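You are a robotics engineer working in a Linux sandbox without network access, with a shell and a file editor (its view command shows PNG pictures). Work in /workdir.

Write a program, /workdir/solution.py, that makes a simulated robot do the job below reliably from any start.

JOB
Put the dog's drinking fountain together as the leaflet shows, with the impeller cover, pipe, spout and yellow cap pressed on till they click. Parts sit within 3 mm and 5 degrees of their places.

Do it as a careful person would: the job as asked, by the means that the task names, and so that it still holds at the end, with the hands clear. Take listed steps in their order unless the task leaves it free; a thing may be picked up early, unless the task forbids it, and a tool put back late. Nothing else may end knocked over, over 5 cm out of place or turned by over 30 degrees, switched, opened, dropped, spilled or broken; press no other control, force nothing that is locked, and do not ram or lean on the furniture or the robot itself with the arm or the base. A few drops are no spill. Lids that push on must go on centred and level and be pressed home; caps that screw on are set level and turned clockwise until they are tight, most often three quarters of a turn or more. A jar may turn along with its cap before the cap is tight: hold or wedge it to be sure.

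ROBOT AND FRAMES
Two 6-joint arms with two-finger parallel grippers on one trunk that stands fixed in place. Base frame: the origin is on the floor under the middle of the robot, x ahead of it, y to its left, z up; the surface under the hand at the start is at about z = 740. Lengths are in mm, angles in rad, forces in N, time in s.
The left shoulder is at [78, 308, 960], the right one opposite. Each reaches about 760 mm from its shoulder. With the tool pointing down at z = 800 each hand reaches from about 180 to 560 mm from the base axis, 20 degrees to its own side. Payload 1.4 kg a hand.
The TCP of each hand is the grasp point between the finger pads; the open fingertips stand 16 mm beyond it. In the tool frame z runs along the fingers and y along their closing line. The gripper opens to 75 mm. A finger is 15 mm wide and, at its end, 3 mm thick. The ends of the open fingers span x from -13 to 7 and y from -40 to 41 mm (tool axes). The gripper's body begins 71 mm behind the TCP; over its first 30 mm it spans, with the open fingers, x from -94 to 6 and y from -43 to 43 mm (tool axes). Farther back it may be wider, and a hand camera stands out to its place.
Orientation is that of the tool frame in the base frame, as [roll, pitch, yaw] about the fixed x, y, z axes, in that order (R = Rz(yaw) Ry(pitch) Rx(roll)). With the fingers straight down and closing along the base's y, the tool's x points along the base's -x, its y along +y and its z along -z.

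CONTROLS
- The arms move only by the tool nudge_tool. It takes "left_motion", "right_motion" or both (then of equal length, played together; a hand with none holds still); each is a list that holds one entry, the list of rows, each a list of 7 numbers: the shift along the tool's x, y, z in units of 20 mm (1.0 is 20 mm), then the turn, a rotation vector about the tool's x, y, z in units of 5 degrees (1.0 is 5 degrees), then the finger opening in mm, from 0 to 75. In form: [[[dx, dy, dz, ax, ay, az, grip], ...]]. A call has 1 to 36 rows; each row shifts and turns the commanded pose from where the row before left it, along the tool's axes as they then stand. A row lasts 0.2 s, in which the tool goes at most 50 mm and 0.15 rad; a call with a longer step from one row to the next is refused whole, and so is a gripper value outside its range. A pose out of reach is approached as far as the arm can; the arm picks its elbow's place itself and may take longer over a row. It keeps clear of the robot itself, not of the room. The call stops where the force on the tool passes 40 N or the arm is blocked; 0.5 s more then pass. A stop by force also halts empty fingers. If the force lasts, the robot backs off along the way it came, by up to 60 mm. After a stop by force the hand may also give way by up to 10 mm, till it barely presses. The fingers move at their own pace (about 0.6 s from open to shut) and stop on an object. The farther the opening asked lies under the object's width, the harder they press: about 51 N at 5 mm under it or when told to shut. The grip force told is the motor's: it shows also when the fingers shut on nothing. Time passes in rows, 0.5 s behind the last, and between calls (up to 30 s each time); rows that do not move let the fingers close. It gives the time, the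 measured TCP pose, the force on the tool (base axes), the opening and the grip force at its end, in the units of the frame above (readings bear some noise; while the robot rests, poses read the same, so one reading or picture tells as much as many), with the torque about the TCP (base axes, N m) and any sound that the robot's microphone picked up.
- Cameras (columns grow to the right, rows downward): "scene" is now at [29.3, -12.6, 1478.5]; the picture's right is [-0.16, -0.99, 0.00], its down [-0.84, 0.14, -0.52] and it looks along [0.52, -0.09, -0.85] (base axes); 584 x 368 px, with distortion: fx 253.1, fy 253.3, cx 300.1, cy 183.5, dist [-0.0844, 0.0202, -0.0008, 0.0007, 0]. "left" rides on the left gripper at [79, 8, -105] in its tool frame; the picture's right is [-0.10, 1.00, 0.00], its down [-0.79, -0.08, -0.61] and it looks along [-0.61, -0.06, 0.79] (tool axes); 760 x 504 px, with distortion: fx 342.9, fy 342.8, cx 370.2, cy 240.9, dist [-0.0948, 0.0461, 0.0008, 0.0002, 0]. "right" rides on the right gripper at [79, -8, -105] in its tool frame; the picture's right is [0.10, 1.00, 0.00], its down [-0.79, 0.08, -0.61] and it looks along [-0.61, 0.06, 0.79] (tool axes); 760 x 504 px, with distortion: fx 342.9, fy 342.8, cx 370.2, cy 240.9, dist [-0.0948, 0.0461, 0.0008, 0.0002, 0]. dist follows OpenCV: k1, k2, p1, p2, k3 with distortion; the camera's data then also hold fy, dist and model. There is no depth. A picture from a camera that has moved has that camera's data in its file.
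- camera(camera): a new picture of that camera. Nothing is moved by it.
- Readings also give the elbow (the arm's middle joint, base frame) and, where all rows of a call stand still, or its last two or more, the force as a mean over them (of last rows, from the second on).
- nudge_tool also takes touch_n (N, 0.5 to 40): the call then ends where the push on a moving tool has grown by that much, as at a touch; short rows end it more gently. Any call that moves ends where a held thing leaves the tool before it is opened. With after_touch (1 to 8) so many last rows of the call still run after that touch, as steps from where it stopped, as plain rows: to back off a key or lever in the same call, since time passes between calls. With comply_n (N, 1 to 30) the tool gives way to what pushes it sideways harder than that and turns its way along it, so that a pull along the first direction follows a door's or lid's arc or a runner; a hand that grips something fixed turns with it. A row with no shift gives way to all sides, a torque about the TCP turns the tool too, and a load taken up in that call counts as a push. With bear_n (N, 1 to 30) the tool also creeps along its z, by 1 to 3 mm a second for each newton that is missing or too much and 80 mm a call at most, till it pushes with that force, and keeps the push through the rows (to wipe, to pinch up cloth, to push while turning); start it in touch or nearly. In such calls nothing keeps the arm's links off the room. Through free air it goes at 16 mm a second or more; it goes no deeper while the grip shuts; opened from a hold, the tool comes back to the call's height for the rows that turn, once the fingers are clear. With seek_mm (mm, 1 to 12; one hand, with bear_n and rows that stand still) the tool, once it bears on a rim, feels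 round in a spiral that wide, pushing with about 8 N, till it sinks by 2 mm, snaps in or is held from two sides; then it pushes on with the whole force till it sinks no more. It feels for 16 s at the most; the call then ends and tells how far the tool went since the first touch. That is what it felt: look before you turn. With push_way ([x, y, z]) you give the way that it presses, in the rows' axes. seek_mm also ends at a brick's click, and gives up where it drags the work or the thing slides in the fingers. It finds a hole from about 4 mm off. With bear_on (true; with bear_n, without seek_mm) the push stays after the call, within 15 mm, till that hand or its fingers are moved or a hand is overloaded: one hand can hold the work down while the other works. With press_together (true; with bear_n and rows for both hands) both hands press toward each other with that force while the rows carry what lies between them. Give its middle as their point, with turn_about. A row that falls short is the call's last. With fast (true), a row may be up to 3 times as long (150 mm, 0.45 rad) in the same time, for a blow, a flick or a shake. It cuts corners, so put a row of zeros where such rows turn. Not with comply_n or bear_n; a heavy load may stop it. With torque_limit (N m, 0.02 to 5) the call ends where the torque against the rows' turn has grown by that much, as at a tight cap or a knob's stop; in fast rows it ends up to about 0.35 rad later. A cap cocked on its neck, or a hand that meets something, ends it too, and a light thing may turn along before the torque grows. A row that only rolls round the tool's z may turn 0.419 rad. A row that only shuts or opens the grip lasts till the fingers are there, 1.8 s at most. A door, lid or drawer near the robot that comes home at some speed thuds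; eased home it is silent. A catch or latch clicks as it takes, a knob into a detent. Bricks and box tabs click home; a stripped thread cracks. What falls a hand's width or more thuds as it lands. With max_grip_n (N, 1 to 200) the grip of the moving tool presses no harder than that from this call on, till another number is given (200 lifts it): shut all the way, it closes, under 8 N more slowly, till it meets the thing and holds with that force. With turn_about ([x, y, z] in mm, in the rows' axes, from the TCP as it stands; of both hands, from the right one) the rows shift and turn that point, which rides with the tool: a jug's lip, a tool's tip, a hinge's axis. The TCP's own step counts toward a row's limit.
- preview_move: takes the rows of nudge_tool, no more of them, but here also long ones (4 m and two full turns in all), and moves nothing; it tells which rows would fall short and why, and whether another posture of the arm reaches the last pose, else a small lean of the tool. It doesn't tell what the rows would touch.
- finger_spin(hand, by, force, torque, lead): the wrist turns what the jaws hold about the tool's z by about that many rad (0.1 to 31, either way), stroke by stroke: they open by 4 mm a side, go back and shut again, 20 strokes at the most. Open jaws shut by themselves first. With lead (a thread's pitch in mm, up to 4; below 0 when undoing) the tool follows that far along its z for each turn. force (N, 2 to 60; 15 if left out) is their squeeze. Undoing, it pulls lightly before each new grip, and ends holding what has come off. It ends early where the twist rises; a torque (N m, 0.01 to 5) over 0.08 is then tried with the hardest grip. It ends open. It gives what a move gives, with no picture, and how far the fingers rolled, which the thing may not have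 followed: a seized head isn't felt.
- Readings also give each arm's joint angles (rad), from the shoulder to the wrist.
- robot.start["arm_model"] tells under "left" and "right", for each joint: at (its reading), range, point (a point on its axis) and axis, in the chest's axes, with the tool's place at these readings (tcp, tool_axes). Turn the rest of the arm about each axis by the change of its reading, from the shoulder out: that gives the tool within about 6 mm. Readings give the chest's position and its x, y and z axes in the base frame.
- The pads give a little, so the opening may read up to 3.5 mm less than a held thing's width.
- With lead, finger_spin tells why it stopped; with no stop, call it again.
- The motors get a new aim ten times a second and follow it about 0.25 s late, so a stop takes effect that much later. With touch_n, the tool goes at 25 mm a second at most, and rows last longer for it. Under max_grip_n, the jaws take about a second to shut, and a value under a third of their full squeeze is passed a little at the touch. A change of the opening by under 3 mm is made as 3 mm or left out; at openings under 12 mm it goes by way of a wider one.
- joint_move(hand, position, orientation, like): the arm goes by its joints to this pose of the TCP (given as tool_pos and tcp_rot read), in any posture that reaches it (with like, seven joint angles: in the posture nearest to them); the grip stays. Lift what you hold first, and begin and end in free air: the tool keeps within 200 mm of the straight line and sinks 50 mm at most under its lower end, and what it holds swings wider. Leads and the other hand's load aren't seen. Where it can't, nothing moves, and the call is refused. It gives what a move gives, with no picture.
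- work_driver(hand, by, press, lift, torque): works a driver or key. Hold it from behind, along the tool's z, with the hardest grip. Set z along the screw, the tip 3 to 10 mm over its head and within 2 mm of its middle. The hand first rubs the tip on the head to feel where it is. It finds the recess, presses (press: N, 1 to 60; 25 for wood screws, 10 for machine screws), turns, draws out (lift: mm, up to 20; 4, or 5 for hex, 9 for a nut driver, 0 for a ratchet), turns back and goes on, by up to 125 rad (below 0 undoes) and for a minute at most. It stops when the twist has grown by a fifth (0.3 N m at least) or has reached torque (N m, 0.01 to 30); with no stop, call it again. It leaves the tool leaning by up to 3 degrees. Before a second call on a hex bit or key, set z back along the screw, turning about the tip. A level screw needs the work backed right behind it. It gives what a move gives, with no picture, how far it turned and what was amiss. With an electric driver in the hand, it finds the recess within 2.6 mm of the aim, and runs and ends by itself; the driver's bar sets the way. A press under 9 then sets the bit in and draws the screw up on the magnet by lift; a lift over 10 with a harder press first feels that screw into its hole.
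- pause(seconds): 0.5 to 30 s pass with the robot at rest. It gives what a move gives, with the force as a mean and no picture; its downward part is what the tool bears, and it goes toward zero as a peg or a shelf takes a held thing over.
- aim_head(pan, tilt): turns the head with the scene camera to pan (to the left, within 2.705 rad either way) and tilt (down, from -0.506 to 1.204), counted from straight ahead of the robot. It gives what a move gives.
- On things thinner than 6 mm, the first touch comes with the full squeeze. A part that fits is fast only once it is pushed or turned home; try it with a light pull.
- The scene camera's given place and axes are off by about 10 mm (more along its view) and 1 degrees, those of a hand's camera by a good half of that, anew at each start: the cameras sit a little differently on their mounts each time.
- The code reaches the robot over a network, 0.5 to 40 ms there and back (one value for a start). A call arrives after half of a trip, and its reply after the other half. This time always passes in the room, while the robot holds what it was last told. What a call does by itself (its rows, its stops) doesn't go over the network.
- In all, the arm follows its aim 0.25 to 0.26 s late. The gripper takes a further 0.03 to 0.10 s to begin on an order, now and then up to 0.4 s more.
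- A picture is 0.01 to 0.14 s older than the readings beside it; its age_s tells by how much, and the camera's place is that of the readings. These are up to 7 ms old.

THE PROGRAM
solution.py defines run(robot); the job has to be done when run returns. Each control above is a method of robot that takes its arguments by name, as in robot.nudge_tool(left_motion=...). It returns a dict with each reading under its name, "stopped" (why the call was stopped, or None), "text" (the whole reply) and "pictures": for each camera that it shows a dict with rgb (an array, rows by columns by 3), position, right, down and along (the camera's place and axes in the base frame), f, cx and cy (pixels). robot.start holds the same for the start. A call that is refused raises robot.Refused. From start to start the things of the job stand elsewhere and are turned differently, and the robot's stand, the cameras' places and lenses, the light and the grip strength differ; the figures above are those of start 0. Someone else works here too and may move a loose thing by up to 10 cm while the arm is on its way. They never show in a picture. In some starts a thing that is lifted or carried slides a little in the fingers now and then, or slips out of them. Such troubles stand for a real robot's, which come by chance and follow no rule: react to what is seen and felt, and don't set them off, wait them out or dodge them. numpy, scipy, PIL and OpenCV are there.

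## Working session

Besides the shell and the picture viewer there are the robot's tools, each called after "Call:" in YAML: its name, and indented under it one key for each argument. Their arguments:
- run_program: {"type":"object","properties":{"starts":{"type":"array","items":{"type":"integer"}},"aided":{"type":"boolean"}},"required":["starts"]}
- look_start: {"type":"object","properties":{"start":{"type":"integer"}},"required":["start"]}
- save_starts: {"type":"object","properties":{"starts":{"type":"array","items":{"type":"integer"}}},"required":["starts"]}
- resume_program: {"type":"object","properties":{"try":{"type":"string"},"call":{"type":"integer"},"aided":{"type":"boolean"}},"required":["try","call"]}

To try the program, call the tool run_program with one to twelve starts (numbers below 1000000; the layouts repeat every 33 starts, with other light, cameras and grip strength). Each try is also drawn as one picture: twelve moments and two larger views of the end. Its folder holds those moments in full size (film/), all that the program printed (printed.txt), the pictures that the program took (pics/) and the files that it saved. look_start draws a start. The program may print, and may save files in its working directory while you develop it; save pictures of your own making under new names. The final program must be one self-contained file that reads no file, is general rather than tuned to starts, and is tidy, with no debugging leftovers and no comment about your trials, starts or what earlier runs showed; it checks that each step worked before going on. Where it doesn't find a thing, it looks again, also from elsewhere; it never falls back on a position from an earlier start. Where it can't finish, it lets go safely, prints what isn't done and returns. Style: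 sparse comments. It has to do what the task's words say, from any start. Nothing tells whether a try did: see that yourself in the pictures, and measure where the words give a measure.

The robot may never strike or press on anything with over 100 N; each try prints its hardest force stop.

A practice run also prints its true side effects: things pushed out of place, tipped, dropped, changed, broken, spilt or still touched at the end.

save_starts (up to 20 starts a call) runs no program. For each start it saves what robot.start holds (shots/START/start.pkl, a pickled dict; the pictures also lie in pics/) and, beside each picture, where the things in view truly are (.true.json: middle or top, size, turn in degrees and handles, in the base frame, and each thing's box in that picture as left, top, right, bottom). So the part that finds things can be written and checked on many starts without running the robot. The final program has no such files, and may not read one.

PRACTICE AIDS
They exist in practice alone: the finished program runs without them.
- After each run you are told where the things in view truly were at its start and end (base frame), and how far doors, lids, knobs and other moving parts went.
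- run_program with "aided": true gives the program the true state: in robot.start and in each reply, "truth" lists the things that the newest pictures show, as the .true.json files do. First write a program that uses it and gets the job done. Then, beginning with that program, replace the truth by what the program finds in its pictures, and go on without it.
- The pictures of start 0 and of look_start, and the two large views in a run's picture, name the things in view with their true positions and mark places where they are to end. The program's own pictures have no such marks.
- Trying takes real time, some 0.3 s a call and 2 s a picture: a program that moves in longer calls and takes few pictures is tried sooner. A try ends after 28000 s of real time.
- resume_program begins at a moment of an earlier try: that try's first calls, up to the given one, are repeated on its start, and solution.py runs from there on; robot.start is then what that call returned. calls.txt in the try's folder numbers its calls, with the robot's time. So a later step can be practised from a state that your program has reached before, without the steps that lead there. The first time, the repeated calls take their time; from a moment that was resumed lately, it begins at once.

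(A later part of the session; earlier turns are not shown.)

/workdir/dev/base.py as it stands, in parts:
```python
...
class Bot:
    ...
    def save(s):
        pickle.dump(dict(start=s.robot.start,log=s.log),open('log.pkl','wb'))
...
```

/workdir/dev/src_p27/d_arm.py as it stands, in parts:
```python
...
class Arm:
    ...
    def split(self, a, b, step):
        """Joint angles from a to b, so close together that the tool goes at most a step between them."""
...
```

View /tmp/h62.png

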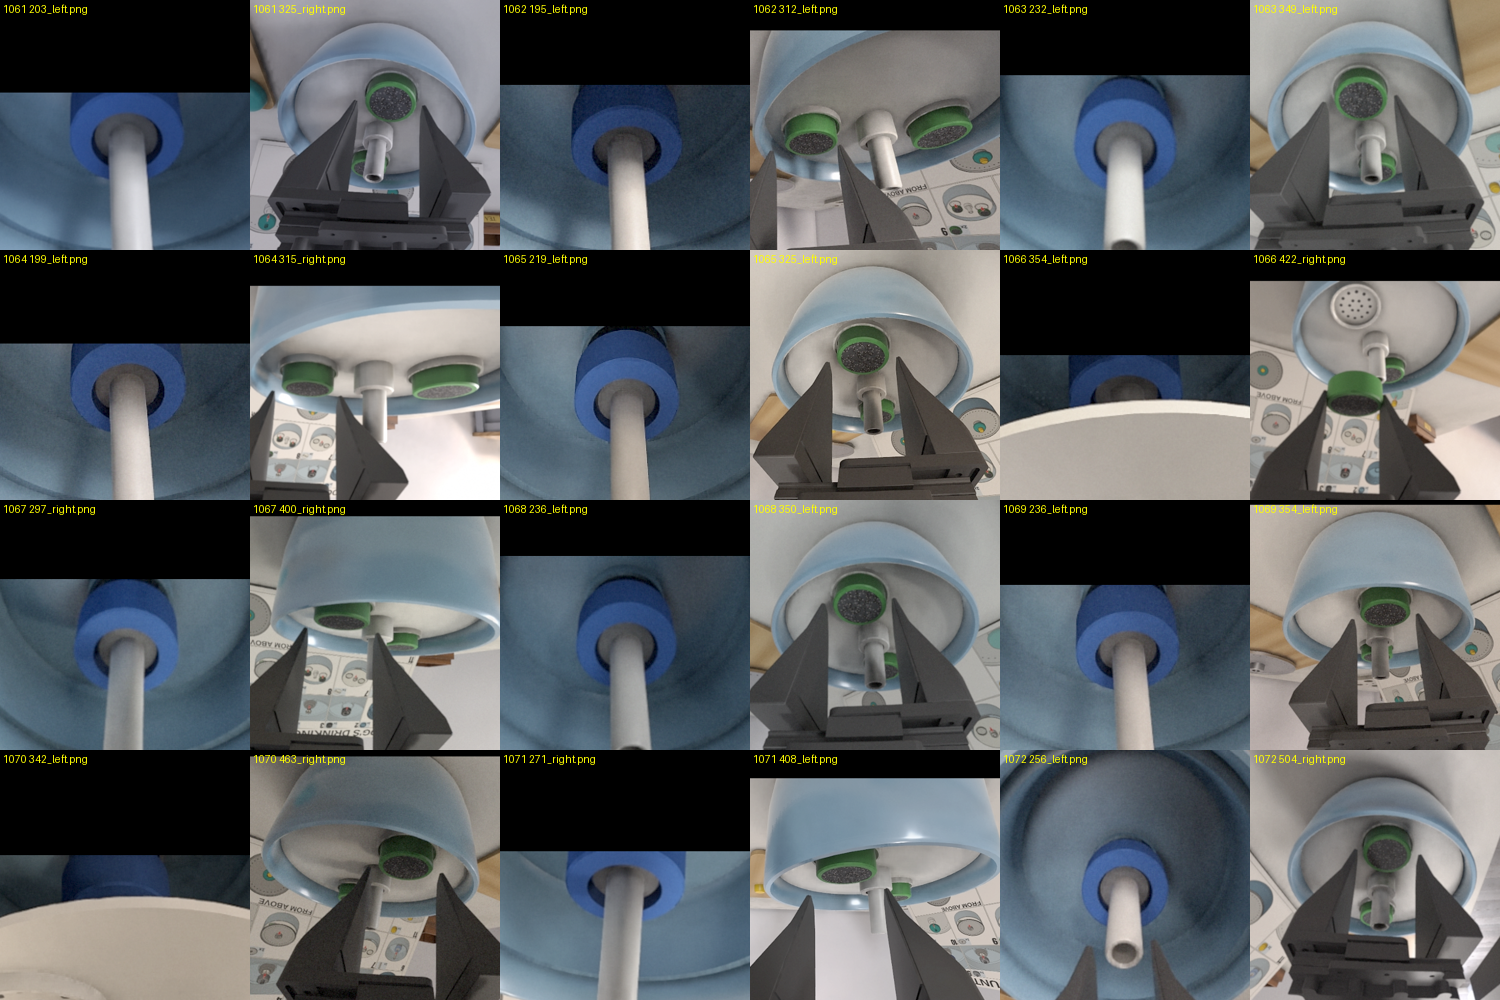

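```bash
cd /workdir && cat > /tmp/pick.py <<'EOF'
import sys,glob,os
from PIL import Image,ImageDraw
out=sys.argv[1];fs=[]
for spec in sys.argv[2:]:
    d,a,b,s=spec.split(':')
    d=glob.glob('runs/*_start%s'%d)[-1]
    fs+=[f for f in sorted(glob.glob(d+'/pics/*.png')) if int(a)<=int(os.path.basename(f).split('_')[0])<=int(b)][::int(s)]
W,H=304,202;n=5;m=(len(fs)+n-1)//n
im=Image.new('RGB',(W*n,H*m))
for i,f in enumerate(fs):
    p=Image.open(f).convert('RGB').resize((W,H)).point(lambda v:255*(v/255)**.75);ImageDraw.Draw(p).text((3,3),f.split('/')[1][-4:]+' '+os.path.basename(f),fill=(255,255,0));im.paste(p,(i%n*W,i//n*H))
im.save(out);print(len(fs))
EOF
python /tmp/pick.py /tmp/p.png 1066:290:354:3 1066:424:450:2 1070:270:342:3
```

```text
22
```

View /tmp/p.png

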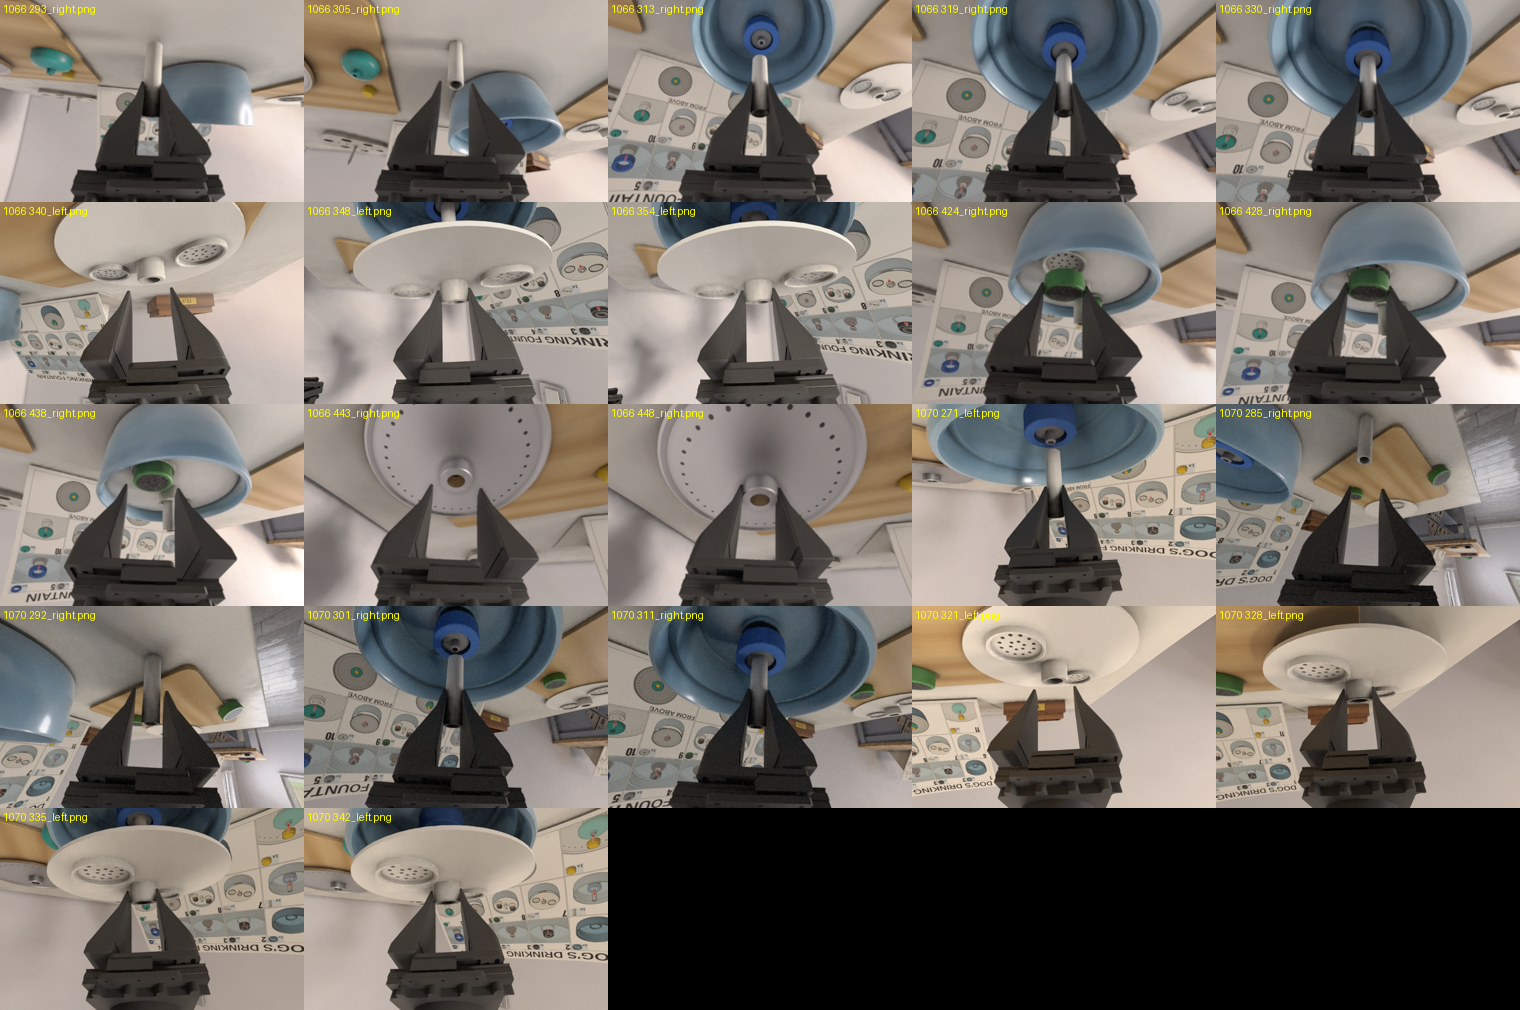

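Call:
run_program:
  starts: [1073,1074,1075,1076,1077,1078,1079,1080,1081,1082]

```text
start 1073: the program ran to its end; ended at 1010 s after 459 calls; force stops 0; side effects: fountain pump on the floor; picture: runs/063_start1073/film.png
truly, at the start (base frame, mm): fountain basin middle [383.0, -41.0, 786.0], turned 176.0 degrees; pump motor middle [271.0, 144.0, 763.0], turned 146.0 degrees; pump impeller middle [351.0, 246.0, 763.0], turned -65.0 degrees; foam ring middle [339.0, -207.0, 761.0], turned 153.0 degrees; filter plate middle [426.0, 381.0, 761.0], turned -81.0 degrees; carbon filter middle [273.0, 347.0, 758.0], turned 15.0 degrees; carbon filter middle [351.0, 142.0, 758.0], turned -125.0 degrees; drinking dish middle [322.0, -402.0, 762.0], turned -31.0 degrees; impeller cover middle [434.0, 237.0, 764.0], turned 44.0 degrees; riser pipe middle [495.0, 146.0, 788.0], turned -82.0 degrees; dome spout middle [481.0, -205.0, 763.0], turned -165.0 degrees; spout cap middle [491.0, -280.0, 757.0], turned -124.0 degrees; drying board middle [380.0, 240.0, 744.0], turned -82.0 degrees; drying board middle [376.0, -321.0, 744.0], turned -87.0 degrees; leaflet middle [671.0, 24.0, 873.0], turned -90.0 degrees
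truly, at the end (base frame, mm): fountain basin middle [383.0, -41.0, 786.0], turned 176.0 degrees; pump impeller middle [351.0, 246.0, 763.0], turned -65.0 degrees; foam ring middle [339.0, -207.0, 761.0], turned 153.0 degrees; filter plate middle [426.0, 381.0, 761.0], turned -81.0 degrees; carbon filter middle [273.0, 347.0, 758.0], turned 15.0 degrees; carbon filter middle [351.0, 142.0, 758.0], turned -125.0 degrees; drinking dish middle [322.0, -402.0, 762.0], turned -31.0 degrees; impeller cover middle [434.0, 237.0, 764.0], turned 44.0 degrees; riser pipe middle [495.0, 146.0, 788.0], turned -82.0 degrees; dome spout middle [481.0, -205.0, 763.0], turned -165.0 degrees; spout cap middle [491.0, -280.0, 757.0], turned -124.0 degrees; drying board middle [376.0, -321.0, 744.0], turned -87.0 degrees; drying board middle [380.0, 240.0, 744.0], turned -82.0 degrees
Stopped (motor: it is not to be seen). Not put on: motor, impeller, impeller cover, foam ring, pipe, filter plate, carbon filter, carbon filter, dish, spout, yellow cap

start 1074: the program ran to its end; ended at 437 s after 425 calls; force stops 0; side effects: none; picture: runs/063_start1074/film.png
truly, at the start (base frame, mm): fountain basin middle [442.0, -99.0, 786.0], turned -11.0 degrees; pump motor middle [409.0, 140.0, 763.0], turned -89.0 degrees; pump impeller middle [543.0, 161.0, 763.0], turned 97.0 degrees; foam ring middle [451.0, -355.0, 761.0], turned -5.0 degrees; filter plate middle [583.0, 292.0, 761.0], turned -79.0 degrees; carbon filter middle [399.0, 335.0, 758.0], turned -89.0 degrees; carbon filter middle [402.0, 245.0, 758.0], turned -89.0 degrees; drinking dish middle [598.0, -432.0, 761.0], turned -179.0 degrees; impeller cover middle [527.0, 100.0, 760.0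], turned 1.0 degrees; riser pipe middle [604.0, 140.0, 788.0], turned -89.0 degrees; dome spout middle [609.0, -252.0, 763.0], turned -122.0 degrees; spout cap middle [494.0, -260.0, 757.0], turned -90.0 degrees; drying board middle [502.0, 248.0, 744.0], turned -89.0 degrees; drying board middle [489.0, -370.0, 744.0], turned -90.0 degrees
truly, at the end (base frame, mm): fountain basin middle [442.0, -99.0, 786.0], turned -11.0 degrees; filter plate middle [442.0, -100.0, 818.0], turned -120.0 degrees; carbon filter middle [417.0, -146.0, 819.0], turned -122.0 degrees; carbon filter middle [467.0, -54.0, 819.0], turned -120.0 degrees; drinking dish middle [442.0, -100.0, 839.0], turned -126.0 degrees; riser pipe middle [442.0, -100.0, 830.0], turned -107.0 degrees; dome spout middle [442.0, -100.0, 870.0], turned -119.0 degrees; spout cap middle [442.0, -100.0, 884.0], turned -32.0 degrees; drying board middle [489.0, -370.0, 744.0], turned -90.0 degrees; drying board middle [502.0, 248.0, 744.0], turned -89.0 degrees

start 1075: the program ran to its end; ended at 667 s after 508 calls; force stops 0; side effects: none; picture: runs/063_start1075/film.png
truly, at the start (base frame, mm): fountain basin middle [451.0, -82.0, 786.0], turned 90.0 degrees; pump motor middle [275.0, 58.0, 760.0], turned -44.0 degrees; pump impeller middle [348.0, 256.0, 763.0], turned -57.0 degrees; foam ring middle [295.0, -302.0, 761.0], turned 166.0 degrees; filter plate middle [517.0, 269.0, 761.0], turned -127.0 degrees; carbon filter middle [305.0, 328.0, 758.0], turned -124.0 degrees; carbon filter middle [257.0, 188.0, 756.0], turned -33.0 degrees; drinking dish middle [375.0, -478.0, 762.0], turned -15.0 degrees; impeller cover middle [344.0, 190.0, 764.0], turned 114.0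 degrees; riser pipe middle [487.0, 91.0, 788.0], turned -91.0 degrees; dome spout middle [496.0, -300.0, 763.0], turned -106.0 degrees; spout cap middle [455.0, -240.0, 751.0], turned -16.0 degrees; drying board middle [389.0, 203.0, 744.0], turned -91.0 degrees; drying board middle [376.0, -375.0, 744.0], turned -106.0 degrees; leaflet middle [694.0, -94.0, 873.0], turned -88.0 degrees
truly, at the end (base frame, mm): fountain basin middle [451.0, -82.0, 786.0], turned 90.0 degrees; drinking dish middle [452.0, -82.0, 839.0], turned 19.0 degrees; riser pipe middle [452.0, -83.0, 830.0], turned -112.0 degrees; dome spout middle [452.0, -83.0, 870.0], turned -53.0 degrees; spout cap middle [452.0, -83.0, 884.0], turned -88.0 degrees; drying board middle [376.0, -375.0, 744.0], turned -106.0 degrees; drying board middle [389.0, 203.0, 744.0], turned -91.0 degrees

start 1076: the program ran to its end; ended at 466 s after 451 calls; force stops 0; side effects: none; picture: runs/063_start1076/film.png
truly, at the start (base frame, mm): fountain basin middle [396.0, 10.0, 786.0], turned 100.0 degrees; pump motor middle [340.0, 185.0, 763.0], turned -82.0 degrees; pump impeller middle [398.0, 222.0, 763.0], turned 72.0 degrees; foam ring middle [308.0, -155.0, 759.0], turned 7.0 degrees; filter plate middle [487.0, 356.0, 761.0], turned 7.0 degrees; carbon filter middle [320.0, 367.0, 758.0], turned -162.0 degrees; carbon filter middle [344.0, 439.0, 755.0], turned 113.0 degrees; drinking dish middle [408.0, -365.0, 762.0], turned 80.0 degrees; impeller cover middle [470.0, 198.0, 764.0], turned -82.0 degrees; riser pipe middle [534.0, 207.0, 788.0], turned -82.0 degrees; dome spout middle [537.0, -181.0, 763.0], turned -95.0 degrees; spout cap middle [419.0, -163.0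, 757.0], turned -79.0 degrees; drying board middle [420.0, 302.0, 744.0], turned -82.0 degrees; drying board middle [433.0, -277.0, 744.0], turned -95.0 degrees
truly, at the end (base frame, mm): fountain basin middle [396.0, 10.0, 786.0], turned 100.0 degrees; filter plate middle [397.0, 10.0, 818.0], turned -38.0 degrees; carbon filter middle [437.0, -22.0, 819.0], turned 132.0 degrees; carbon filter middle [356.0, 42.0, 819.0], turned -25.0 degrees; drinking dish middle [397.0, 11.0, 839.0], turned 135.0 degrees; riser pipe middle [397.0, 10.0, 830.0], turned -47.0 degrees; dome spout middle [397.0, 10.0, 870.0], turned -139.0 degrees; spout cap middle [397.0, 10.0, 884.0], turned -48.0 degrees; drying board middle [420.0, 302.0, 744.0], turned -82.0 degrees; drying board middle [433.0, -277.0, 744.0], turned -95.0 degrees

start 1077: the program ran to its end; ended at 613 s after 573 calls; force stops 0; side effects: none; picture: runs/063_start1077/film.png
truly, at the start (base frame, mm): fountain basin middle [530.0, -78.0, 786.0], turned -93.0 degrees; pump motor middle [467.0, 170.0, 763.0], turned -2.0 degrees; pump impeller middle [452.0, 70.0, 763.0], turned 101.0 degrees; foam ring middle [394.0, -271.0, 761.0], turned -53.0 degrees; filter plate middle [587.0, 300.0, 761.0], turned -94.0 degrees; carbon filter middle [385.0, 344.0, 755.0], turned 51.0 degrees; carbon filter middle [385.0, 200.0, 758.0], turned -91.0 degrees; drinking dish middle [551.0, -501.0, 760.0], turned -122.0 degrees; impeller cover middle [527.0, 137.0, 764.0], turned 65.0 degrees; riser pipe middle [584.0, 88.0, 788.0], turned -91.0 degrees; dome spout middle [552.0, -265.0, 763.0], turned -143.0 degrees; spout cap middle [376.0, -445.0, 757.0], turned 35.0 degrees; drying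 board middle [475.0, -394.0, 744.0], turned -85.0 degrees; drying board middle [485.0, 199.0, 744.0], turned -91.0 degrees
truly, at the end (base frame, mm): fountain basin middle [530.0, -78.0, 786.0], turned -93.0 degrees; filter plate middle [531.0, -78.0, 818.0], turned -131.0 degrees; carbon filter middle [497.0, -117.0, 819.0], turned -34.0 degrees; carbon filter middle [565.0, -38.0, 819.0], turned -120.0 degrees; drinking dish middle [530.0, -79.0, 839.0], turned -68.0 degrees; riser pipe middle [530.0, -78.0, 830.0], turned -109.0 degrees; dome spout middle [530.0, -78.0, 870.0], turned -85.0 degrees; spout cap middle [530.0, -78.0, 884.0], turned 91.0 degrees; drying board middle [475.0, -394.0, 744.0], turned -85.0 degrees; drying board middle [485.0, 199.0, 744.0], turned -91.0 degrees

start 1078: the program ran to its end; ended at 407 s after 404 calls; force stops 0; side effects: none; picture: runs/063_start1078/film.png
truly, at the start (base frame, mm): fountain basin middle [382.0, -36.0, 786.0], turned 54.0 degrees; pump motor middle [294.0, 145.0, 763.0], turned -90.0 degrees; pump impeller middle [299.0, 192.0, 763.0], turned 98.0 degrees; foam ring middle [297.0, -229.0, 761.0], turned -89.0 degrees; filter plate middle [467.0, 324.0, 761.0], turned -57.0 degrees; carbon filter middle [267.0, 378.0, 758.0], turned -66.0 degrees; carbon filter middle [299.0, 304.0, 758.0], turned 24.0 degrees; drinking dish middle [465.0, -439.0, 760.0], turned 85.0 degrees; impeller cover middle [446.0, 150.0, 764.0], turned 74.0 degrees; riser pipe middle [489.0, 140.0, 788.0], turned -90.0 degrees; dome spout middle [482.0, -222.0, 763.0], turned -89.0 degrees; spout cap middle [269.0, -330.0, 757.0], turned 23.0 degrees; drying board middle [388.0, -328.0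, 744.0], turned -89.0 degrees; drying board middle [389.0, 250.0, 744.0], turned -90.0 degrees; leaflet middle [684.0, -52.0, 873.0], turned -93.0 degrees
truly, at the end (base frame, mm): fountain basin middle [382.0, -36.0, 786.0], turned 54.0 degrees; filter plate middle [382.0, -36.0, 818.0], turned -107.0 degrees; carbon filter middle [367.0, -86.0, 819.0], turned 174.0 degrees; carbon filter middle [397.0, 13.0, 819.0], turned -25.0 degrees; drinking dish middle [382.0, -37.0, 839.0], turned 161.0 degrees; riser pipe middle [382.0, -37.0, 830.0], turned -124.0 degrees; dome spout middle [382.0, -37.0, 870.0], turned -107.0 degrees; spout cap middle [382.0, -37.0, 884.0], turned 112.0 degrees; drying board middle [388.0, -328.0, 744.0], turned -89.0 degrees; drying board middle [389.0, 250.0, 744.0], turned -90.0 degrees

start 1079: the program ran to its end; ended at 13 s after 11 calls; force stops 0; side effects: none; picture: runs/063_start1079/film.png
truly, at the start (base frame, mm): fountain basin middle [411.0, -34.0, 786.0], turned 44.0 degrees; pump motor middle [379.0, 161.0, 763.0], turned -84.0 degrees; pump impeller middle [374.0, 212.0, 763.0], turned -128.0 degrees; foam ring middle [318.0, -282.0, 761.0], turned 97.0 degrees; filter plate middle [487.0, 389.0, 761.0], turned 103.0 degrees; carbon filter middle [335.0, 379.0, 758.0], turned -43.0 degrees; carbon filter middle [494.0, 239.0, 758.0], turned -111.0 degrees; drinking dish middle [507.0, -458.0, 760.0], turned -110.0 degrees; impeller cover middle [509.0, 170.0, 764.0], turned -84.0 degrees; riser pipe middle [574.0, 177.0, 788.0], turned -84.0 degrees; dome spout middle [527.0, -231.0, 763.0], turned -90.0 degrees; spout cap middle [451.0, -294.0, 757.0], turned -33.0 degrees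; drying board middle [463.0, 276.0, 744.0], turned -84.0 degrees; drying board middle [433.0, -336.0, 744.0], turned -90.0 degrees; leaflet middle [740.0, -65.0, 873.0], turned -89.0 degrees
truly, at the end (base frame, mm): fountain basin middle [411.0, -34.0, 786.0], turned 44.0 degrees; pump motor middle [379.0, 161.0, 763.0], turned -84.0 degrees; pump impeller middle [374.0, 212.0, 763.0], turned -128.0 degrees; foam ring middle [318.0, -282.0, 761.0], turned 97.0 degrees; filter plate middle [487.0, 389.0, 761.0], turned 103.0 degrees; carbon filter middle [335.0, 379.0, 758.0], turned -43.0 degrees; carbon filter middle [494.0, 239.0, 758.0], turned -111.0 degrees; drinking dish middle [507.0, -458.0, 760.0], turned -110.0 degrees; impeller cover middle [509.0, 170.0, 764.0], turned -84.0 degrees; riser pipe middle [574.0, 177.0, 788.0], turned -84.0 degrees; dome spout middle [527.0, -231.0, 763.0], turned -90.0 degrees; spout cap middle [451.0, -294.0, 757.0], turned -33.0 degrees; drying board middle [433.0, -336.0, 744.0], turned -90.0 degrees; drying board middle [463.0, 276.0, 744.0], turned -84.0 degrees
Stopped (the arm was held up). Not put on: motor, impeller, impeller cover, foam ring, pipe, filter plate, carbon filter, carbon filter, dish, spout, yellow cap

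start 1080: the program ran to its end; ended at 419 s after 410 calls; force stops 0; side effects: none; picture: runs/063_start1080/film.png
truly, at the start (base frame, mm): fountain basin middle [408.0, -91.0, 786.0], turned -84.0 degrees; pump motor middle [279.0, 113.0, 760.0], turned 100.0 degrees; pump impeller middle [339.0, 127.0, 763.0], turned 0.0 degrees; foam ring middle [297.0, -333.0, 761.0], turned -173.0 degrees; filter plate middle [494.0, 331.0, 761.0], turned 141.0 degrees; carbon filter middle [310.0, 294.0, 758.0], turned -89.0 degrees; carbon filter middle [293.0, 218.0, 758.0], turned -107.0 degrees; drinking dish middle [501.0, -440.0, 762.0], turned 17.0 degrees; impeller cover middle [404.0, 72.0, 764.0], turned 60.0 degrees; riser pipe middle [514.0, 97.0, 788.0], turned -89.0 degrees; dome spout middle [434.0, -283.0, 763.0], turned 120.0 degrees; spout cap middle [312.0, -429.0, 757.0], turned 158.0 degrees; drying board middle [412.0, 205.0, 744.0], turned -89.0 degrees; drying board middle [399.0, -423.0, 744.0], turned -74.0 degrees; leaflet middle [702.0, -81.0, 873.0], turned -90.0 degrees
truly, at the end (base frame, mm): fountain basin middle [409.0, -90.0, 786.0], turned -84.0 degrees; filter plate middle [409.0, -90.0, 818.0], turned 17.0 degrees; carbon filter middle [359.0, -106.0, 819.0], turned -92.0 degrees; drinking dish middle [409.0, -91.0, 839.0], turned 106.0 degrees; riser pipe middle [409.0, -90.0, 830.0], turned -125.0 degrees; dome spout middle [409.0, -90.0, 870.0], turned -180.0 degrees; spout cap middle [409.0, -90.0, 884.0], turned -141.0 degrees; drying board middle [399.0, -423.0, 744.0], turned -74.0 degrees; drying board middle [412.0, 205.0, 744.0], turned -89.0 degrees

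start 1081: the program ran to its end; ended at 399 s after 396 calls; force stops 0; side effects: none; picture: runs/063_start1081/film.png
truly, at the start (base frame, mm): fountain basin middle [451.0, -70.0, 786.0], turned -77.0 degrees; pump motor middle [472.0, 206.0, 763.0], turned -171.0 degrees; pump impeller middle [370.0, 211.0, 763.0], turned 15.0 degrees; foam ring middle [375.0, -261.0, 761.0], turned 119.0 degrees; filter plate middle [483.0, 343.0, 761.0], turned 98.0 degrees; carbon filter middle [356.0, 298.0, 758.0], turned -83.0 degrees; carbon filter middle [359.0, 159.0, 758.0], turned -177.0 degrees; drinking dish middle [562.0, -504.0, 760.0], turned 22.0 degrees; impeller cover middle [514.0, 116.0, 764.0], turned -83.0 degrees; riser pipe middle [578.0, 123.0, 788.0], turned -83.0 degrees; dome spout middle [528.0, -298.0, 763.0], turned -115.0 degrees; spout cap middle [449.0, -290.0, 757.0], turned 159.0 degrees; drying board middle [466.0, 221.0, 744.0], turned -83.0 degrees; drying board middle [495.0, -380.0, 744.0], turned -85.0 degrees
truly, at the end (base frame, mm): fountain basin middle [451.0, -70.0, 786.0], turned -77.0 degrees; filter plate middle [452.0, -70.0, 818.0], turned 46.0 degrees; carbon filter middle [489.0, -33.0, 819.0], turned -120.0 degrees; drinking dish middle [451.0, -70.0, 839.0], turned 86.0 degrees; riser pipe middle [452.0, -69.0, 830.0], turned -111.0 degrees; dome spout middle [452.0, -69.0, 870.0], turned -95.0 degrees; spout cap middle [452.0, -69.0, 884.0], turned 178.0 degrees; drying board middle [495.0, -380.0, 744.0], turned -85.0 degrees; drying board middle [466.0, 221.0, 744.0], turned -83.0 degrees

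start 1082: the program ran to its end; ended at 422 s after 427 calls; force stops 0; side effects: none; picture: runs/063_start1082/film.png
truly, at the start (base frame, mm): fountain basin middle [468.0, -156.0, 786.0], turned -174.0 degrees; pump motor middle [353.0, 12.0, 760.0], turned 147.0 degrees; pump impeller middle [326.0, 74.0, 763.0], turned -169.0 degrees; foam ring middle [346.0, -324.0, 761.0], turned 40.0 degrees; filter plate middle [541.0, 251.0, 761.0], turned -41.0 degrees; carbon filter middle [311.0, 250.0, 758.0], turned -90.0 degrees; carbon filter middle [356.0, 184.0, 758.0], turned 49.0 degrees; drinking dish middle [497.0, -527.0, 762.0], turned -62.0 degrees; impeller cover middle [491.0, 36.0, 764.0], turned 73.0 degrees; riser pipe middle [545.0, 61.0, 788.0], turned -86.0 degrees; dome spout middle [319.0, -425.0, 761.0], turned 89.0 degrees; spout cap middle [565.0, -358.0, 757.0], turned -119.0 degrees; drying board middle [439.0, 165.0, 744.0], turned -86.0 degrees; drying board middle [452.0, -426.0, 744.0], turned -93.0 degrees
truly, at the end (base frame, mm): fountain basin middle [468.0, -156.0, 786.0], turned -174.0 degrees; filter plate middle [468.0, -156.0, 818.0], turned -87.0 degrees; carbon filter middle [466.0, -105.0, 819.0], turned 37.0 degrees; drinking dish middle [468.0, -156.0, 839.0], turned 2.0 degrees; riser pipe middle [468.0, -156.0, 830.0], turned -105.0 degrees; dome spout middle [468.0, -156.0, 870.0], turned 143.0 degrees; spout cap middle [468.0, -156.0, 884.0], turned -88.0 degrees; drying board middle [452.0, -426.0, 744.0], turned -93.0 degrees; drying board middle [439.0, 165.0, 744.0], turned -86.0 degrees
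```

```bash
cd /workdir && cat runs/063_start1079/calls.txt; ls runs/063_start1079/pics; cat src/d_arm.py; cat dev/build.sh; cat dev/z_debug.py
```

```text
1 1.3 s nudge_tool
2 2.0 s joint_move
3 3.6 s nudge_tool
4 3.6 s camera
5 5.6 s nudge_tool
6 6.6 s pause
7 6.7 s camera
8 9.1 s nudge_tool
9 9.9 s joint_move
10 12.2 s nudge_tool
11 13.3 s pause
000_left.json
000_left.png
000_right.json
000_right.png
000_scene.json
000_scene.png
004_right.json
004_right.png
008_right.json
008_right.png


# ---------------------------------------------------------------- arms

class Trouble(Exception):
    """A step did not work."""


class Arm:
    """Moves one arm through joint angles, leading each joint by the lag it has shown."""
    GIVE = np.array([1., 2., .6, .6, 2., 1.])
    STIFFNESS = np.array([80., 80., 80., 16., 11., 10.]) * 1000

    def __init__(self, link, hand):
        self.link, self.hand = link, hand
        self.chain = Chain(link.robot.start, hand)
        self.aim, self.synced = self.q, False
        self.grip = 75.
        self.sag = np.zeros(6)
        self.friction = np.array([.003, .007, .005, .006, .004, .004])

    def read(self, name):
        return np.array(self.link.reading[f'{self.hand}_{name}'], float)

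    @property
    def pose(self):
        return frame(Rotation.from_euler('xyz', self.read('tcp_rot')).as_matrix(), self.read('tool_pos'))

    @property
    def q(self):
        return self.chain.ik(self.pose)[0]

    @property
    def width(self):
        return float(self.read('width'))

    def split(self, a, b, step):
        """Joint angles from a to b, so close together that the tool goes at most a step between them."""
        n = int(abs(b - a).max() * 200 / step) + 1
        while True:
            aims = np.linspace(a, b, n + 1)
            poses = [self.chain.fk(q) for q in aims]
            d = np.array([between(A, B) for A, B in zip(poses, poses[1:])])
            longest = max(norm(d[:, :3]).max(), norm(d[:, 3:]).max() * 330)
            if longest <= step:
                return list(aims[1:])
            n = int(n * longest / step) + 1

    def send(self, aims, step, **options):
        aims = [q for a, b in zip([self.aim, *aims], aims) for q in self.split(a, b, step)]
        for i in range(0, len(aims), 36):
            poses = [self.chain.fk(q) for q in (self.aim, *aims[i:i + 36])]
            steps = [inv(a) @ b for a, b in zip(poses, poses[1:])]
            rows = [[*map(float, s[:3, 3] / 20), *map(float, rotvec(s[:3, :3]) / (5 * DEG)), self.grip] for s in steps]
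            reply = self.link.call('nudge_tool', **{self.hand + '_motion': [rows]}, **options)
            self.aim = aims[i:i + 36][-1]
            if reply['stopped'] or 'out of reach' in reply['text']:
                self.aim, self.synced = self.q + self.sag, False
                raise Trouble(reply['stopped'] or 'it is out of reach')

    def sync(self):
        """Makes the commanded pose known, which it isn't at first and after a stop."""
        T = self.chain.fk(self.aim)
        with suppress(Trouble):
            self.link.call('joint_move', hand=self.hand, position=T[:3, 3].tolist(),
                           orientation=Rotation.from_matrix(T[:3, :3]).as_euler('xyz').tolist(),
                           like=self.read('joint angles').tolist())
            self.synced = True

    def lag(self, travel):
        return self.sag + np.clip(self.GIVE * travel, -self.friction, self.friction)

    def move(self, path, step=36., free=True):
        aims, travel, swing = [], 0, np.ptp([self.q, *path], axis=0)
        for a, b in zip([self.q, *path], path):
            travel = b - a + np.where(travel * (b - a) > 0, travel, 0)
            aims.append(b + self.lag(travel))
        self.send(aims, step)
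        if swing[2] > .4:  # after a wide swing of the elbow the hand takes a moment to settle
            self.link.call('pause', seconds=.5)
        if free:
            self.learn(travel + self.q - path[-1])

    def learn(self, travel):
        """Takes in by how much a move through free air fell short."""
        q = self.q
        miss = self.aim - q - self.lag(travel)
        self.learn_stops(q, miss)
        if abs(miss).max() > (.08 if self.synced else .15):
            self.aim = q + self.sag
            self.sync()
            raise Trouble('the arm was held up')
        if self.synced:
            sense = np.sign(travel) * (abs(self.GIVE * travel) > self.friction)
            self.friction = np.clip(self.friction + .08 * sense * np.clip(miss, -.01, .01), .001, .025)
            self.sag = np.clip(self.sag + .45 * miss, -.06, .06)
            self.synced = abs(miss).max() < .04
        else:
            self.aim = self.aim - .8 * miss

    def learn_stops(self, q, miss):
        """A joint that stays behind near the end of its range has met its stop there."""
        stuck = (miss[:, None] * [-1, 1] > .045) & (abs(q[:, None] - self.chain.limits) < .2)
        self.chain.limits = np.where(stuck, q[:, None], self.chain.limits)

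    def push(self, q, force):
        """Leans the aim so that the tool, held at q, pushes with this force."""
        self.send([q + self.sag + force @ self.chain.jacobian(q)[:3] / self.STIFFNESS], 9)

    def relax(self):
        self.send([self.q + self.sag], 20)

    def fingers(self, width, force=50):
        self.grip = float(np.clip(width, 0, 75))
        with suppress(Trouble):
            return self.send([self.aim], 1, max_grip_n=force)
        self.send([self.aim], 1, max_grip_n=force)


class Link:
    """The robot and its latest readings."""

    def __init__(self, robot):
        self.robot, self.reading, self.snaps = robot, robot.start, 0

    def call(self, control, **arguments):
        try:
            reply = getattr(self.robot, control)(**arguments)
        except self.robot.Refused as refusal:
            raise Trouble(str(refusal)) from None
        self.snaps += sum(str(reply.get('heard')).count(sound) for sound in ('snap', 'click'))
        if control != 'camera':
            self.reading = reply
        return reply

    def picture(self, hand):
        return self.call('camera', camera=hand)['pictures'][hand]
#!/bin/bash
# build.sh [final]
cd /workdir; cat src/[a-z]_*.py > solution.py; [ "$1" = final ] || cat dev/z_debug.py $EXTRA >> solution.py; python3 -m py_compile solution.py && wc -l solution.py


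# ================================================================ DEV ONLY
import pickle as _pk, time as _tm, traceback as _tb, sys as _sys, os as _os
cv2.setNumThreads(1)
np.set_printoptions(suppress=True, precision=1, linewidth=220)
_LOG = []; _OUT = [None]; _JOB = [None]
_N = {'fountain basin': BASIN, 'pump motor': MOTOR, 'pump impeller': IMPELLER, 'impeller cover': COVER, 'foam ring': RING, 'riser pipe': PIPE, 'filter plate': PLATE, 'carbon filter': FILTER, 'drinking dish': DISH, 'dome spout': SPOUT, 'spout cap': CAP}
def _say(*a):
    print(*a, file=_OUT[0], flush=True)
class _Rec:
    def __init__(s, robot):
        s.robot = robot; s.start = robot.start; s.Refused = robot.Refused; s.n = 0; s.truth = None
        _LOG.append(('start', {}, s.strip(robot.start)))
    def strip(s, r):
        r = dict(r); r['pictures'] = {k: {a: b for a, b in v.items() if a != 'rgb'} for k, v in (r.get('pictures') or {}).items()}; return r
    def __getattr__(s, name):
        def f(**kw):
            s.n += 1
            try: r = getattr(s.robot, name)(**kw)
            except s.Refused as e: _say('  REFUSED', e); raise
            j = _JOB[0]; e = s.strip(r)
            if j: e['_aim'] = {h: a.aim.copy() for h, a in j.arms.items()}; e['_sag'] = {h: a.sag.copy() for h, a in j.arms.items()}
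            _LOG.append((name, kw, e)); s.truth = r.get('truth')
            odd = {k: v for k, v in r.items() if k in ('stopped', 'heard') and v or 'out of reach' in k}
            if odd: _say('  #%d' % s.n, odd)
            return r
        return f
def _wrap(cls, name, after=None, before=None):
    f = getattr(cls, name)
    def g(self, *a, **k):
        if before: before(self, *a)
        r = f(self, *a, **k)
        if after: after(self, r, *a)
        return r
    setattr(cls, name, g)
def _now(): return '#%d t%.0f' % (_JOB[0].link.robot.n, _JOB[0].link.reading['time_s'])
def _true(body):
    th = _JOB[0].link.robot.truth
    th = th.get('things', []) if isinstance(th, dict) else th or []
    c = [t for t in th if _N.get(t['name']) is body.shape]
    return min(c, key=lambda t: norm(body.centre - t['centre'])) if c else None
def _desc(b):
    if b.local is None: return b.shape.name + ' none'
    t = _true(b)
    return '%s %s t%.1f s%.2f%s' % (b.shape.name.split()[-1], b.centre, tilt(b.T) / DEG, b.seen, ' MISS%d' % b.missed if b.missed else '') + (' true%s t%d' % (t['centre'] - b.centre, t['tilt']) if t else '')
_CUR = [None]; _ABS = []; _FIT = {}
_Z = {MOTOR: 22, IMPELLER: 32.5, COVER: 48, RING: 44, PIPE: 90, PLATE: 78, FILTER: 79, DISH: 99, SPOUT: 130, CAP: 144}
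def _trueoff(p):
    a, b = _true(p), _true(_JOB[0].scene.basin)
    return a and b and 'r%.0f z%.0f t%d' % (abs(norm(np.subtract(a['centre'], b['centre'])[:2]) - 52 * (p.shape is FILTER)), a['centre'][2] - 740 - _Z[p.shape], a['tilt'])
_wrap(Body, 'absorb', lambda s, r, fit, *a: _FIT.__setitem__(s, '%.0f/%.0f' % (100 * fit.support, 100 * fit.colour)))
_wrap(Body, 'absorb', lambda s, r, fit, *a: _ABS.append('%s%.0f%s' % (s.shape.name.split()[-1][:3], 100 * fit.score, '!%d' % r if r > 16 else '')))
def _looked(s, v):
    _LOG[-1][2]['_state'] = dict(hand=s.hand, cam=v.T, tool=s.tool.T, width=v.width, white=s.scene.white[s.hand], bodies=[(b.shape.name, b.T, b.size, 'held' if b is s.load else 'seated' if b.parent else 'loose', b.missed) for b in s.scene.bodies()])
    p = _CUR[0]; o = _desc(p) if p is not None else ''
    if p is not None and p.local is not None and p.parent is not None and norm(p.centre[:2] - s.scene.basin.T[:2, 3]) < 70:
        h = s.planner.host(p); o += ' seat%s' % between(s.planner.seat(p), p.T)[:3]
        a, b = _true(p), _true(h)
        if a and b: o += ' relerr%s' % (np.array(a['centre']) - b['centre'] - p.centre + h.centre)
    _say('  look', _now(), 'w%.1f' % s.arm.width, o, '|', ' '.join(_ABS), *['-' + b.shape.name.split()[-1][:3] for b in s.scene.bodies() if b.missed]); _ABS.clear()
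_wrap(Hands, 'look', _looked, lambda s: _ABS.clear())
_wrap(Job, 'assemble', None, lambda s, p: (_CUR.__setitem__(0, p), _say('==', p.shape.name, _now())))
_wrap(Hands, 'survey', lambda s, r: _say('survey', _now(), 'cpu %.0f' % _tm.process_time(), '; '.join(_desc(b) for b in [s.scene.basin] + s.scene.parts), [t.x[:6] / DEG for t in s.scene.tools.values()]))
_wrap(Planner, 'plan', lambda s, m, p: _say(' plan', m.hand, 'cost %.1f' % m.cost, m.hand and 'lean %.0f' % np.degrees(np.arccos(-m.grasp[2, 2])), 'seat' if m.spot is None else m.spot[:3, 3]))
_wrap(Scene, 'find', lambda s, r, p, *a: _CUR[0] is not None and _say(' find', _desc(p)))
_wrap(Scene, 'recapture', lambda s, r, p, *a: _say(' recapture', _desc(p)))
_wrap(Scene, 'settle', lambda s, r, p, *a: _say(' settle', _desc(p)))
def _state(s):
    T = s.tool.truly(s.arm.q); p = s.load
    return '%s F%s' % (_now(), s.arm.read('ft_force')) + (' w%.1f off%s tilt%.1f' % (s.arm.width, between(s.planner.seat(p), T @ p.local)[:3], tilt(T @ p.local) / DEG) if p is not None and norm(p.centre[:2] - s.scene.basin.T[:2, 3]) < 70 else '')
_wrap(Hands, 'slide', lambda s, r, T, step=0, free=True: free or _say('  slid', _state(s), 'miss', between(T, s.tool.T)[:3]))
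_wrap(Arm, 'push', lambda s, r, q, f: _say('  push', f, _state(_JOB[0])))
_wrap(Arm, 'relax', lambda s, r: _say('  relax', _state(_JOB[0])))
_wrap(Trouble, '__init__', lambda s, r, *a: _say(' TROUBLE', *a, _JOB[0] and _now()))
_wrap(Arm, 'learn_stops', lambda s, r, q, m: abs(m).max() > .045 and _say(' STOPS', _now(), 100 * m, 100 * s.chain.limits[3]))
_wrap(Hands, 'tour', None, lambda s: _say(' tour', _now()))
_wrap(Job, 'tamp', None, lambda s, p: _say(' TAMP', _now()))
_wrap(Job, 'wiggle', None, lambda s, *a: _say(' WIGGLE', _now()))
_wrap(Job, 'park', None, lambda s, *a: _say(' park', _now(), *[x[:3, 3] for x in a if x is not None]))
_wrap(Job, 'take', lambda s, r, p: _say(' took', _now(), 'w%.1f' % s.arm.width))
_wrap(Job, 'release', None, lambda s, p: _say(' release', _now()))
_wrap(Body, 'tie', None, lambda p, *a: _say(' OK', _now(), _desc(p), between(_JOB[0].planner.seat(p), p.T)[:3], _FIT.get(p), 'TRUE', _trueoff(p)))
_wrap(Scene, 'follow_basin', lambda s, r, v: _say(' BASIN', _desc(s.basin)))
_wrap(Scene, 'respin', lambda s, r, v: r and _say(' RESPIN', _now()))
_init = Job.__init__
def _init2(s, robot): _init(s, robot); _JOB[0] = s
Job.__init__ = _init2
_run = run
def run(robot):
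    _OUT[0] = open(_os.environ.get('DEVLOG', 'log.txt'), 'w')
    try: _run(_Rec(robot))
    except Exception as e:
        _say(_tb.format_exc()); print('ERR', repr(e)[:100], _CUR[0] and _CUR[0].shape.name)
    finally:
        if 'DEVLOG' not in _os.environ: _pk.dump(_LOG, open('calls.pkl', 'wb'))
        _say('end cpu %.0f' % _tm.process_time(), _JOB[0] and _now())
```

View /workdir/runs/063_start1079/film.png

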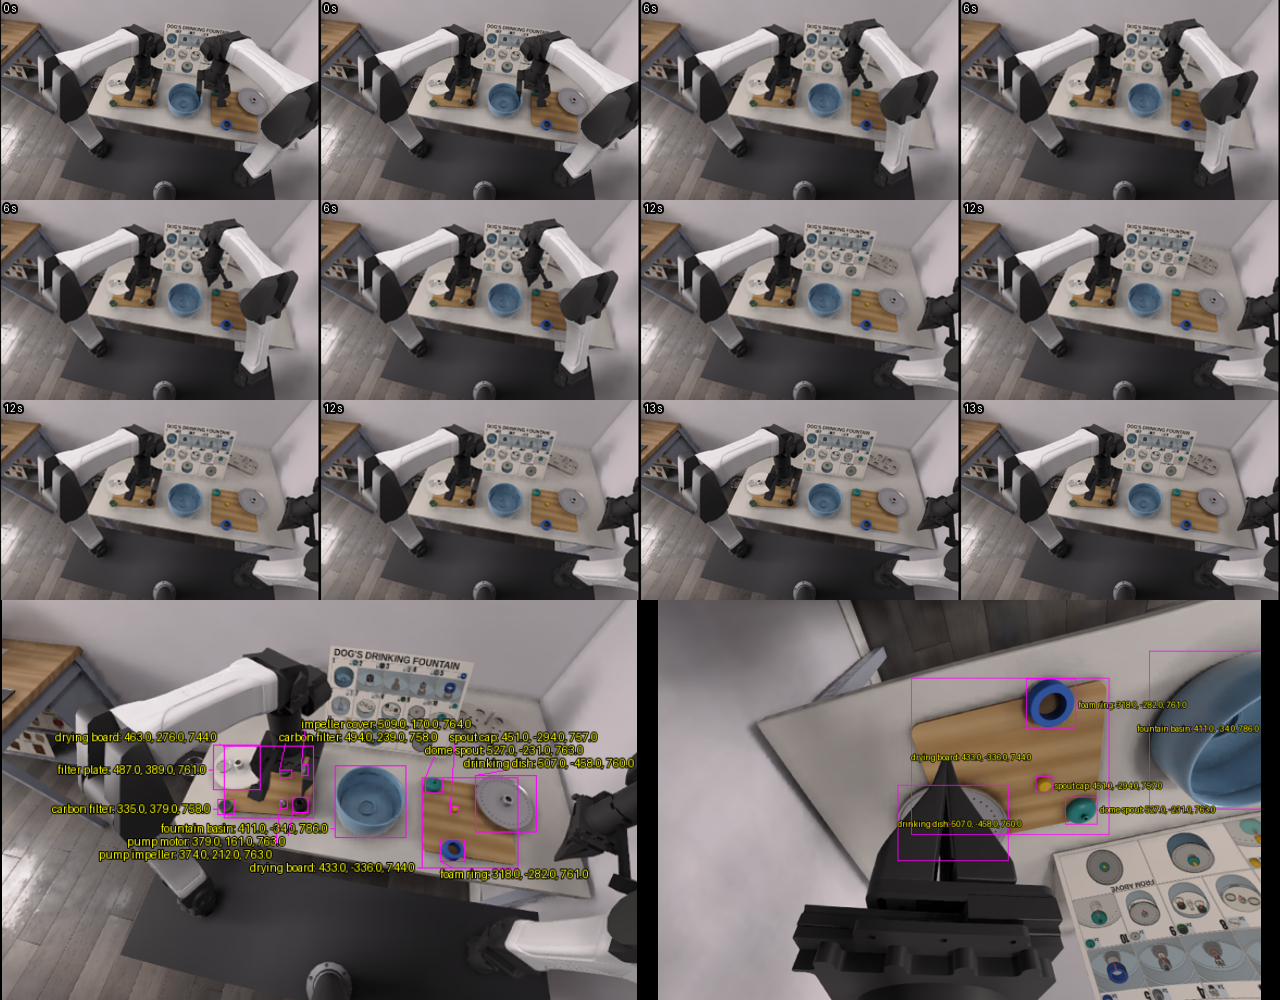

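```bash
cd /workdir && python /tmp/pick.py /tmp/p.png 1073:30:130:1; sed -n 25,110p runs/063_start1073/calls.txt | tr '\n' ';'
```

```text
28
25 25.2 s camera;26 56.5 s nudge_tool;27 61.3 s nudge_tool;28 62.3 s pause;29 62.3 s camera;30 64.3 s nudge_tool;31 64.4 s camera;32 65.5 s nudge_tool;33 65.5 s camera;34 66.4 s nudge_tool;35 66.4 s camera;36 67.7 s nudge_tool;37 68.8 s nudge_tool;38 68.8 s camera;39 71.5 s nudge_tool;40 72.2 s nudge_tool;41 74.7 s pause;42 76.0 s nudge_tool;43 77.3 s nudge_tool;44 78.0 s joint_move;45 79.5 s nudge_tool;46 79.5 s camera;47 85.0 s nudge_tool;48 86.0 s pause;49 86.0 s camera;50 87.6 s nudge_tool;51 88.6 s pause;52 88.6 s camera;53 90.9 s nudge_tool;54 91.9 s pause;55 91.9 s camera;56 94.3 s nudge_tool;57 95.3 s pause;58 95.3 s camera;59 96.6 s nudge_tool;60 98.9 s nudge_tool;61 98.9 s camera;62 100.8 s nudge_tool;63 101.8 s pause;64 101.8 s camera;65 103.5 s nudge_tool;66 103.5 s camera;67 105.8 s nudge_tool;68 106.8 s pause;69 106.8 s camera;70 138.7 s nudge_tool;71 139.7 s pause;72 139.7 s camera;73 143.5 s pause;74 144.8 s nudge_tool;75 148.4 s nudge_tool;76 149.4 s pause;77 152.1 s nudge_tool;78 152.1 s camera;79 154.1 s nudge_tool;80 155.1 s pause;81 155.2 s camera;82 157.5 s nudge_tool;83 157.5 s camera;84 159.4 s nudge_tool;85 160.4 s pause;86 160.4 s camera;87 162.0 s nudge_tool;88 163.9 s nudge_tool;89 163.9 s camera;90 165.7 s nudge_tool;91 166.7 s pause;92 166.7 s camera;93 168.4 s nudge_tool;94 168.4 s camera;95 170.4 s nudge_tool;96 171.4 s pause;97 171.4 s camera;98 201.4 s nudge_tool;99 204.8 s nudge_tool;100 205.8 s pause;101 205.8 s camera;102 209.7 s pause;103 211.0 s nudge_tool;104 212.5 s nudge_tool;105 212.5 s camera;106 213.4 s nudge_tool;107 213.5 s camera;108 215.4 s nudge_tool;109 215.4 s camera;110 216.5 s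 nudge_tool;
```

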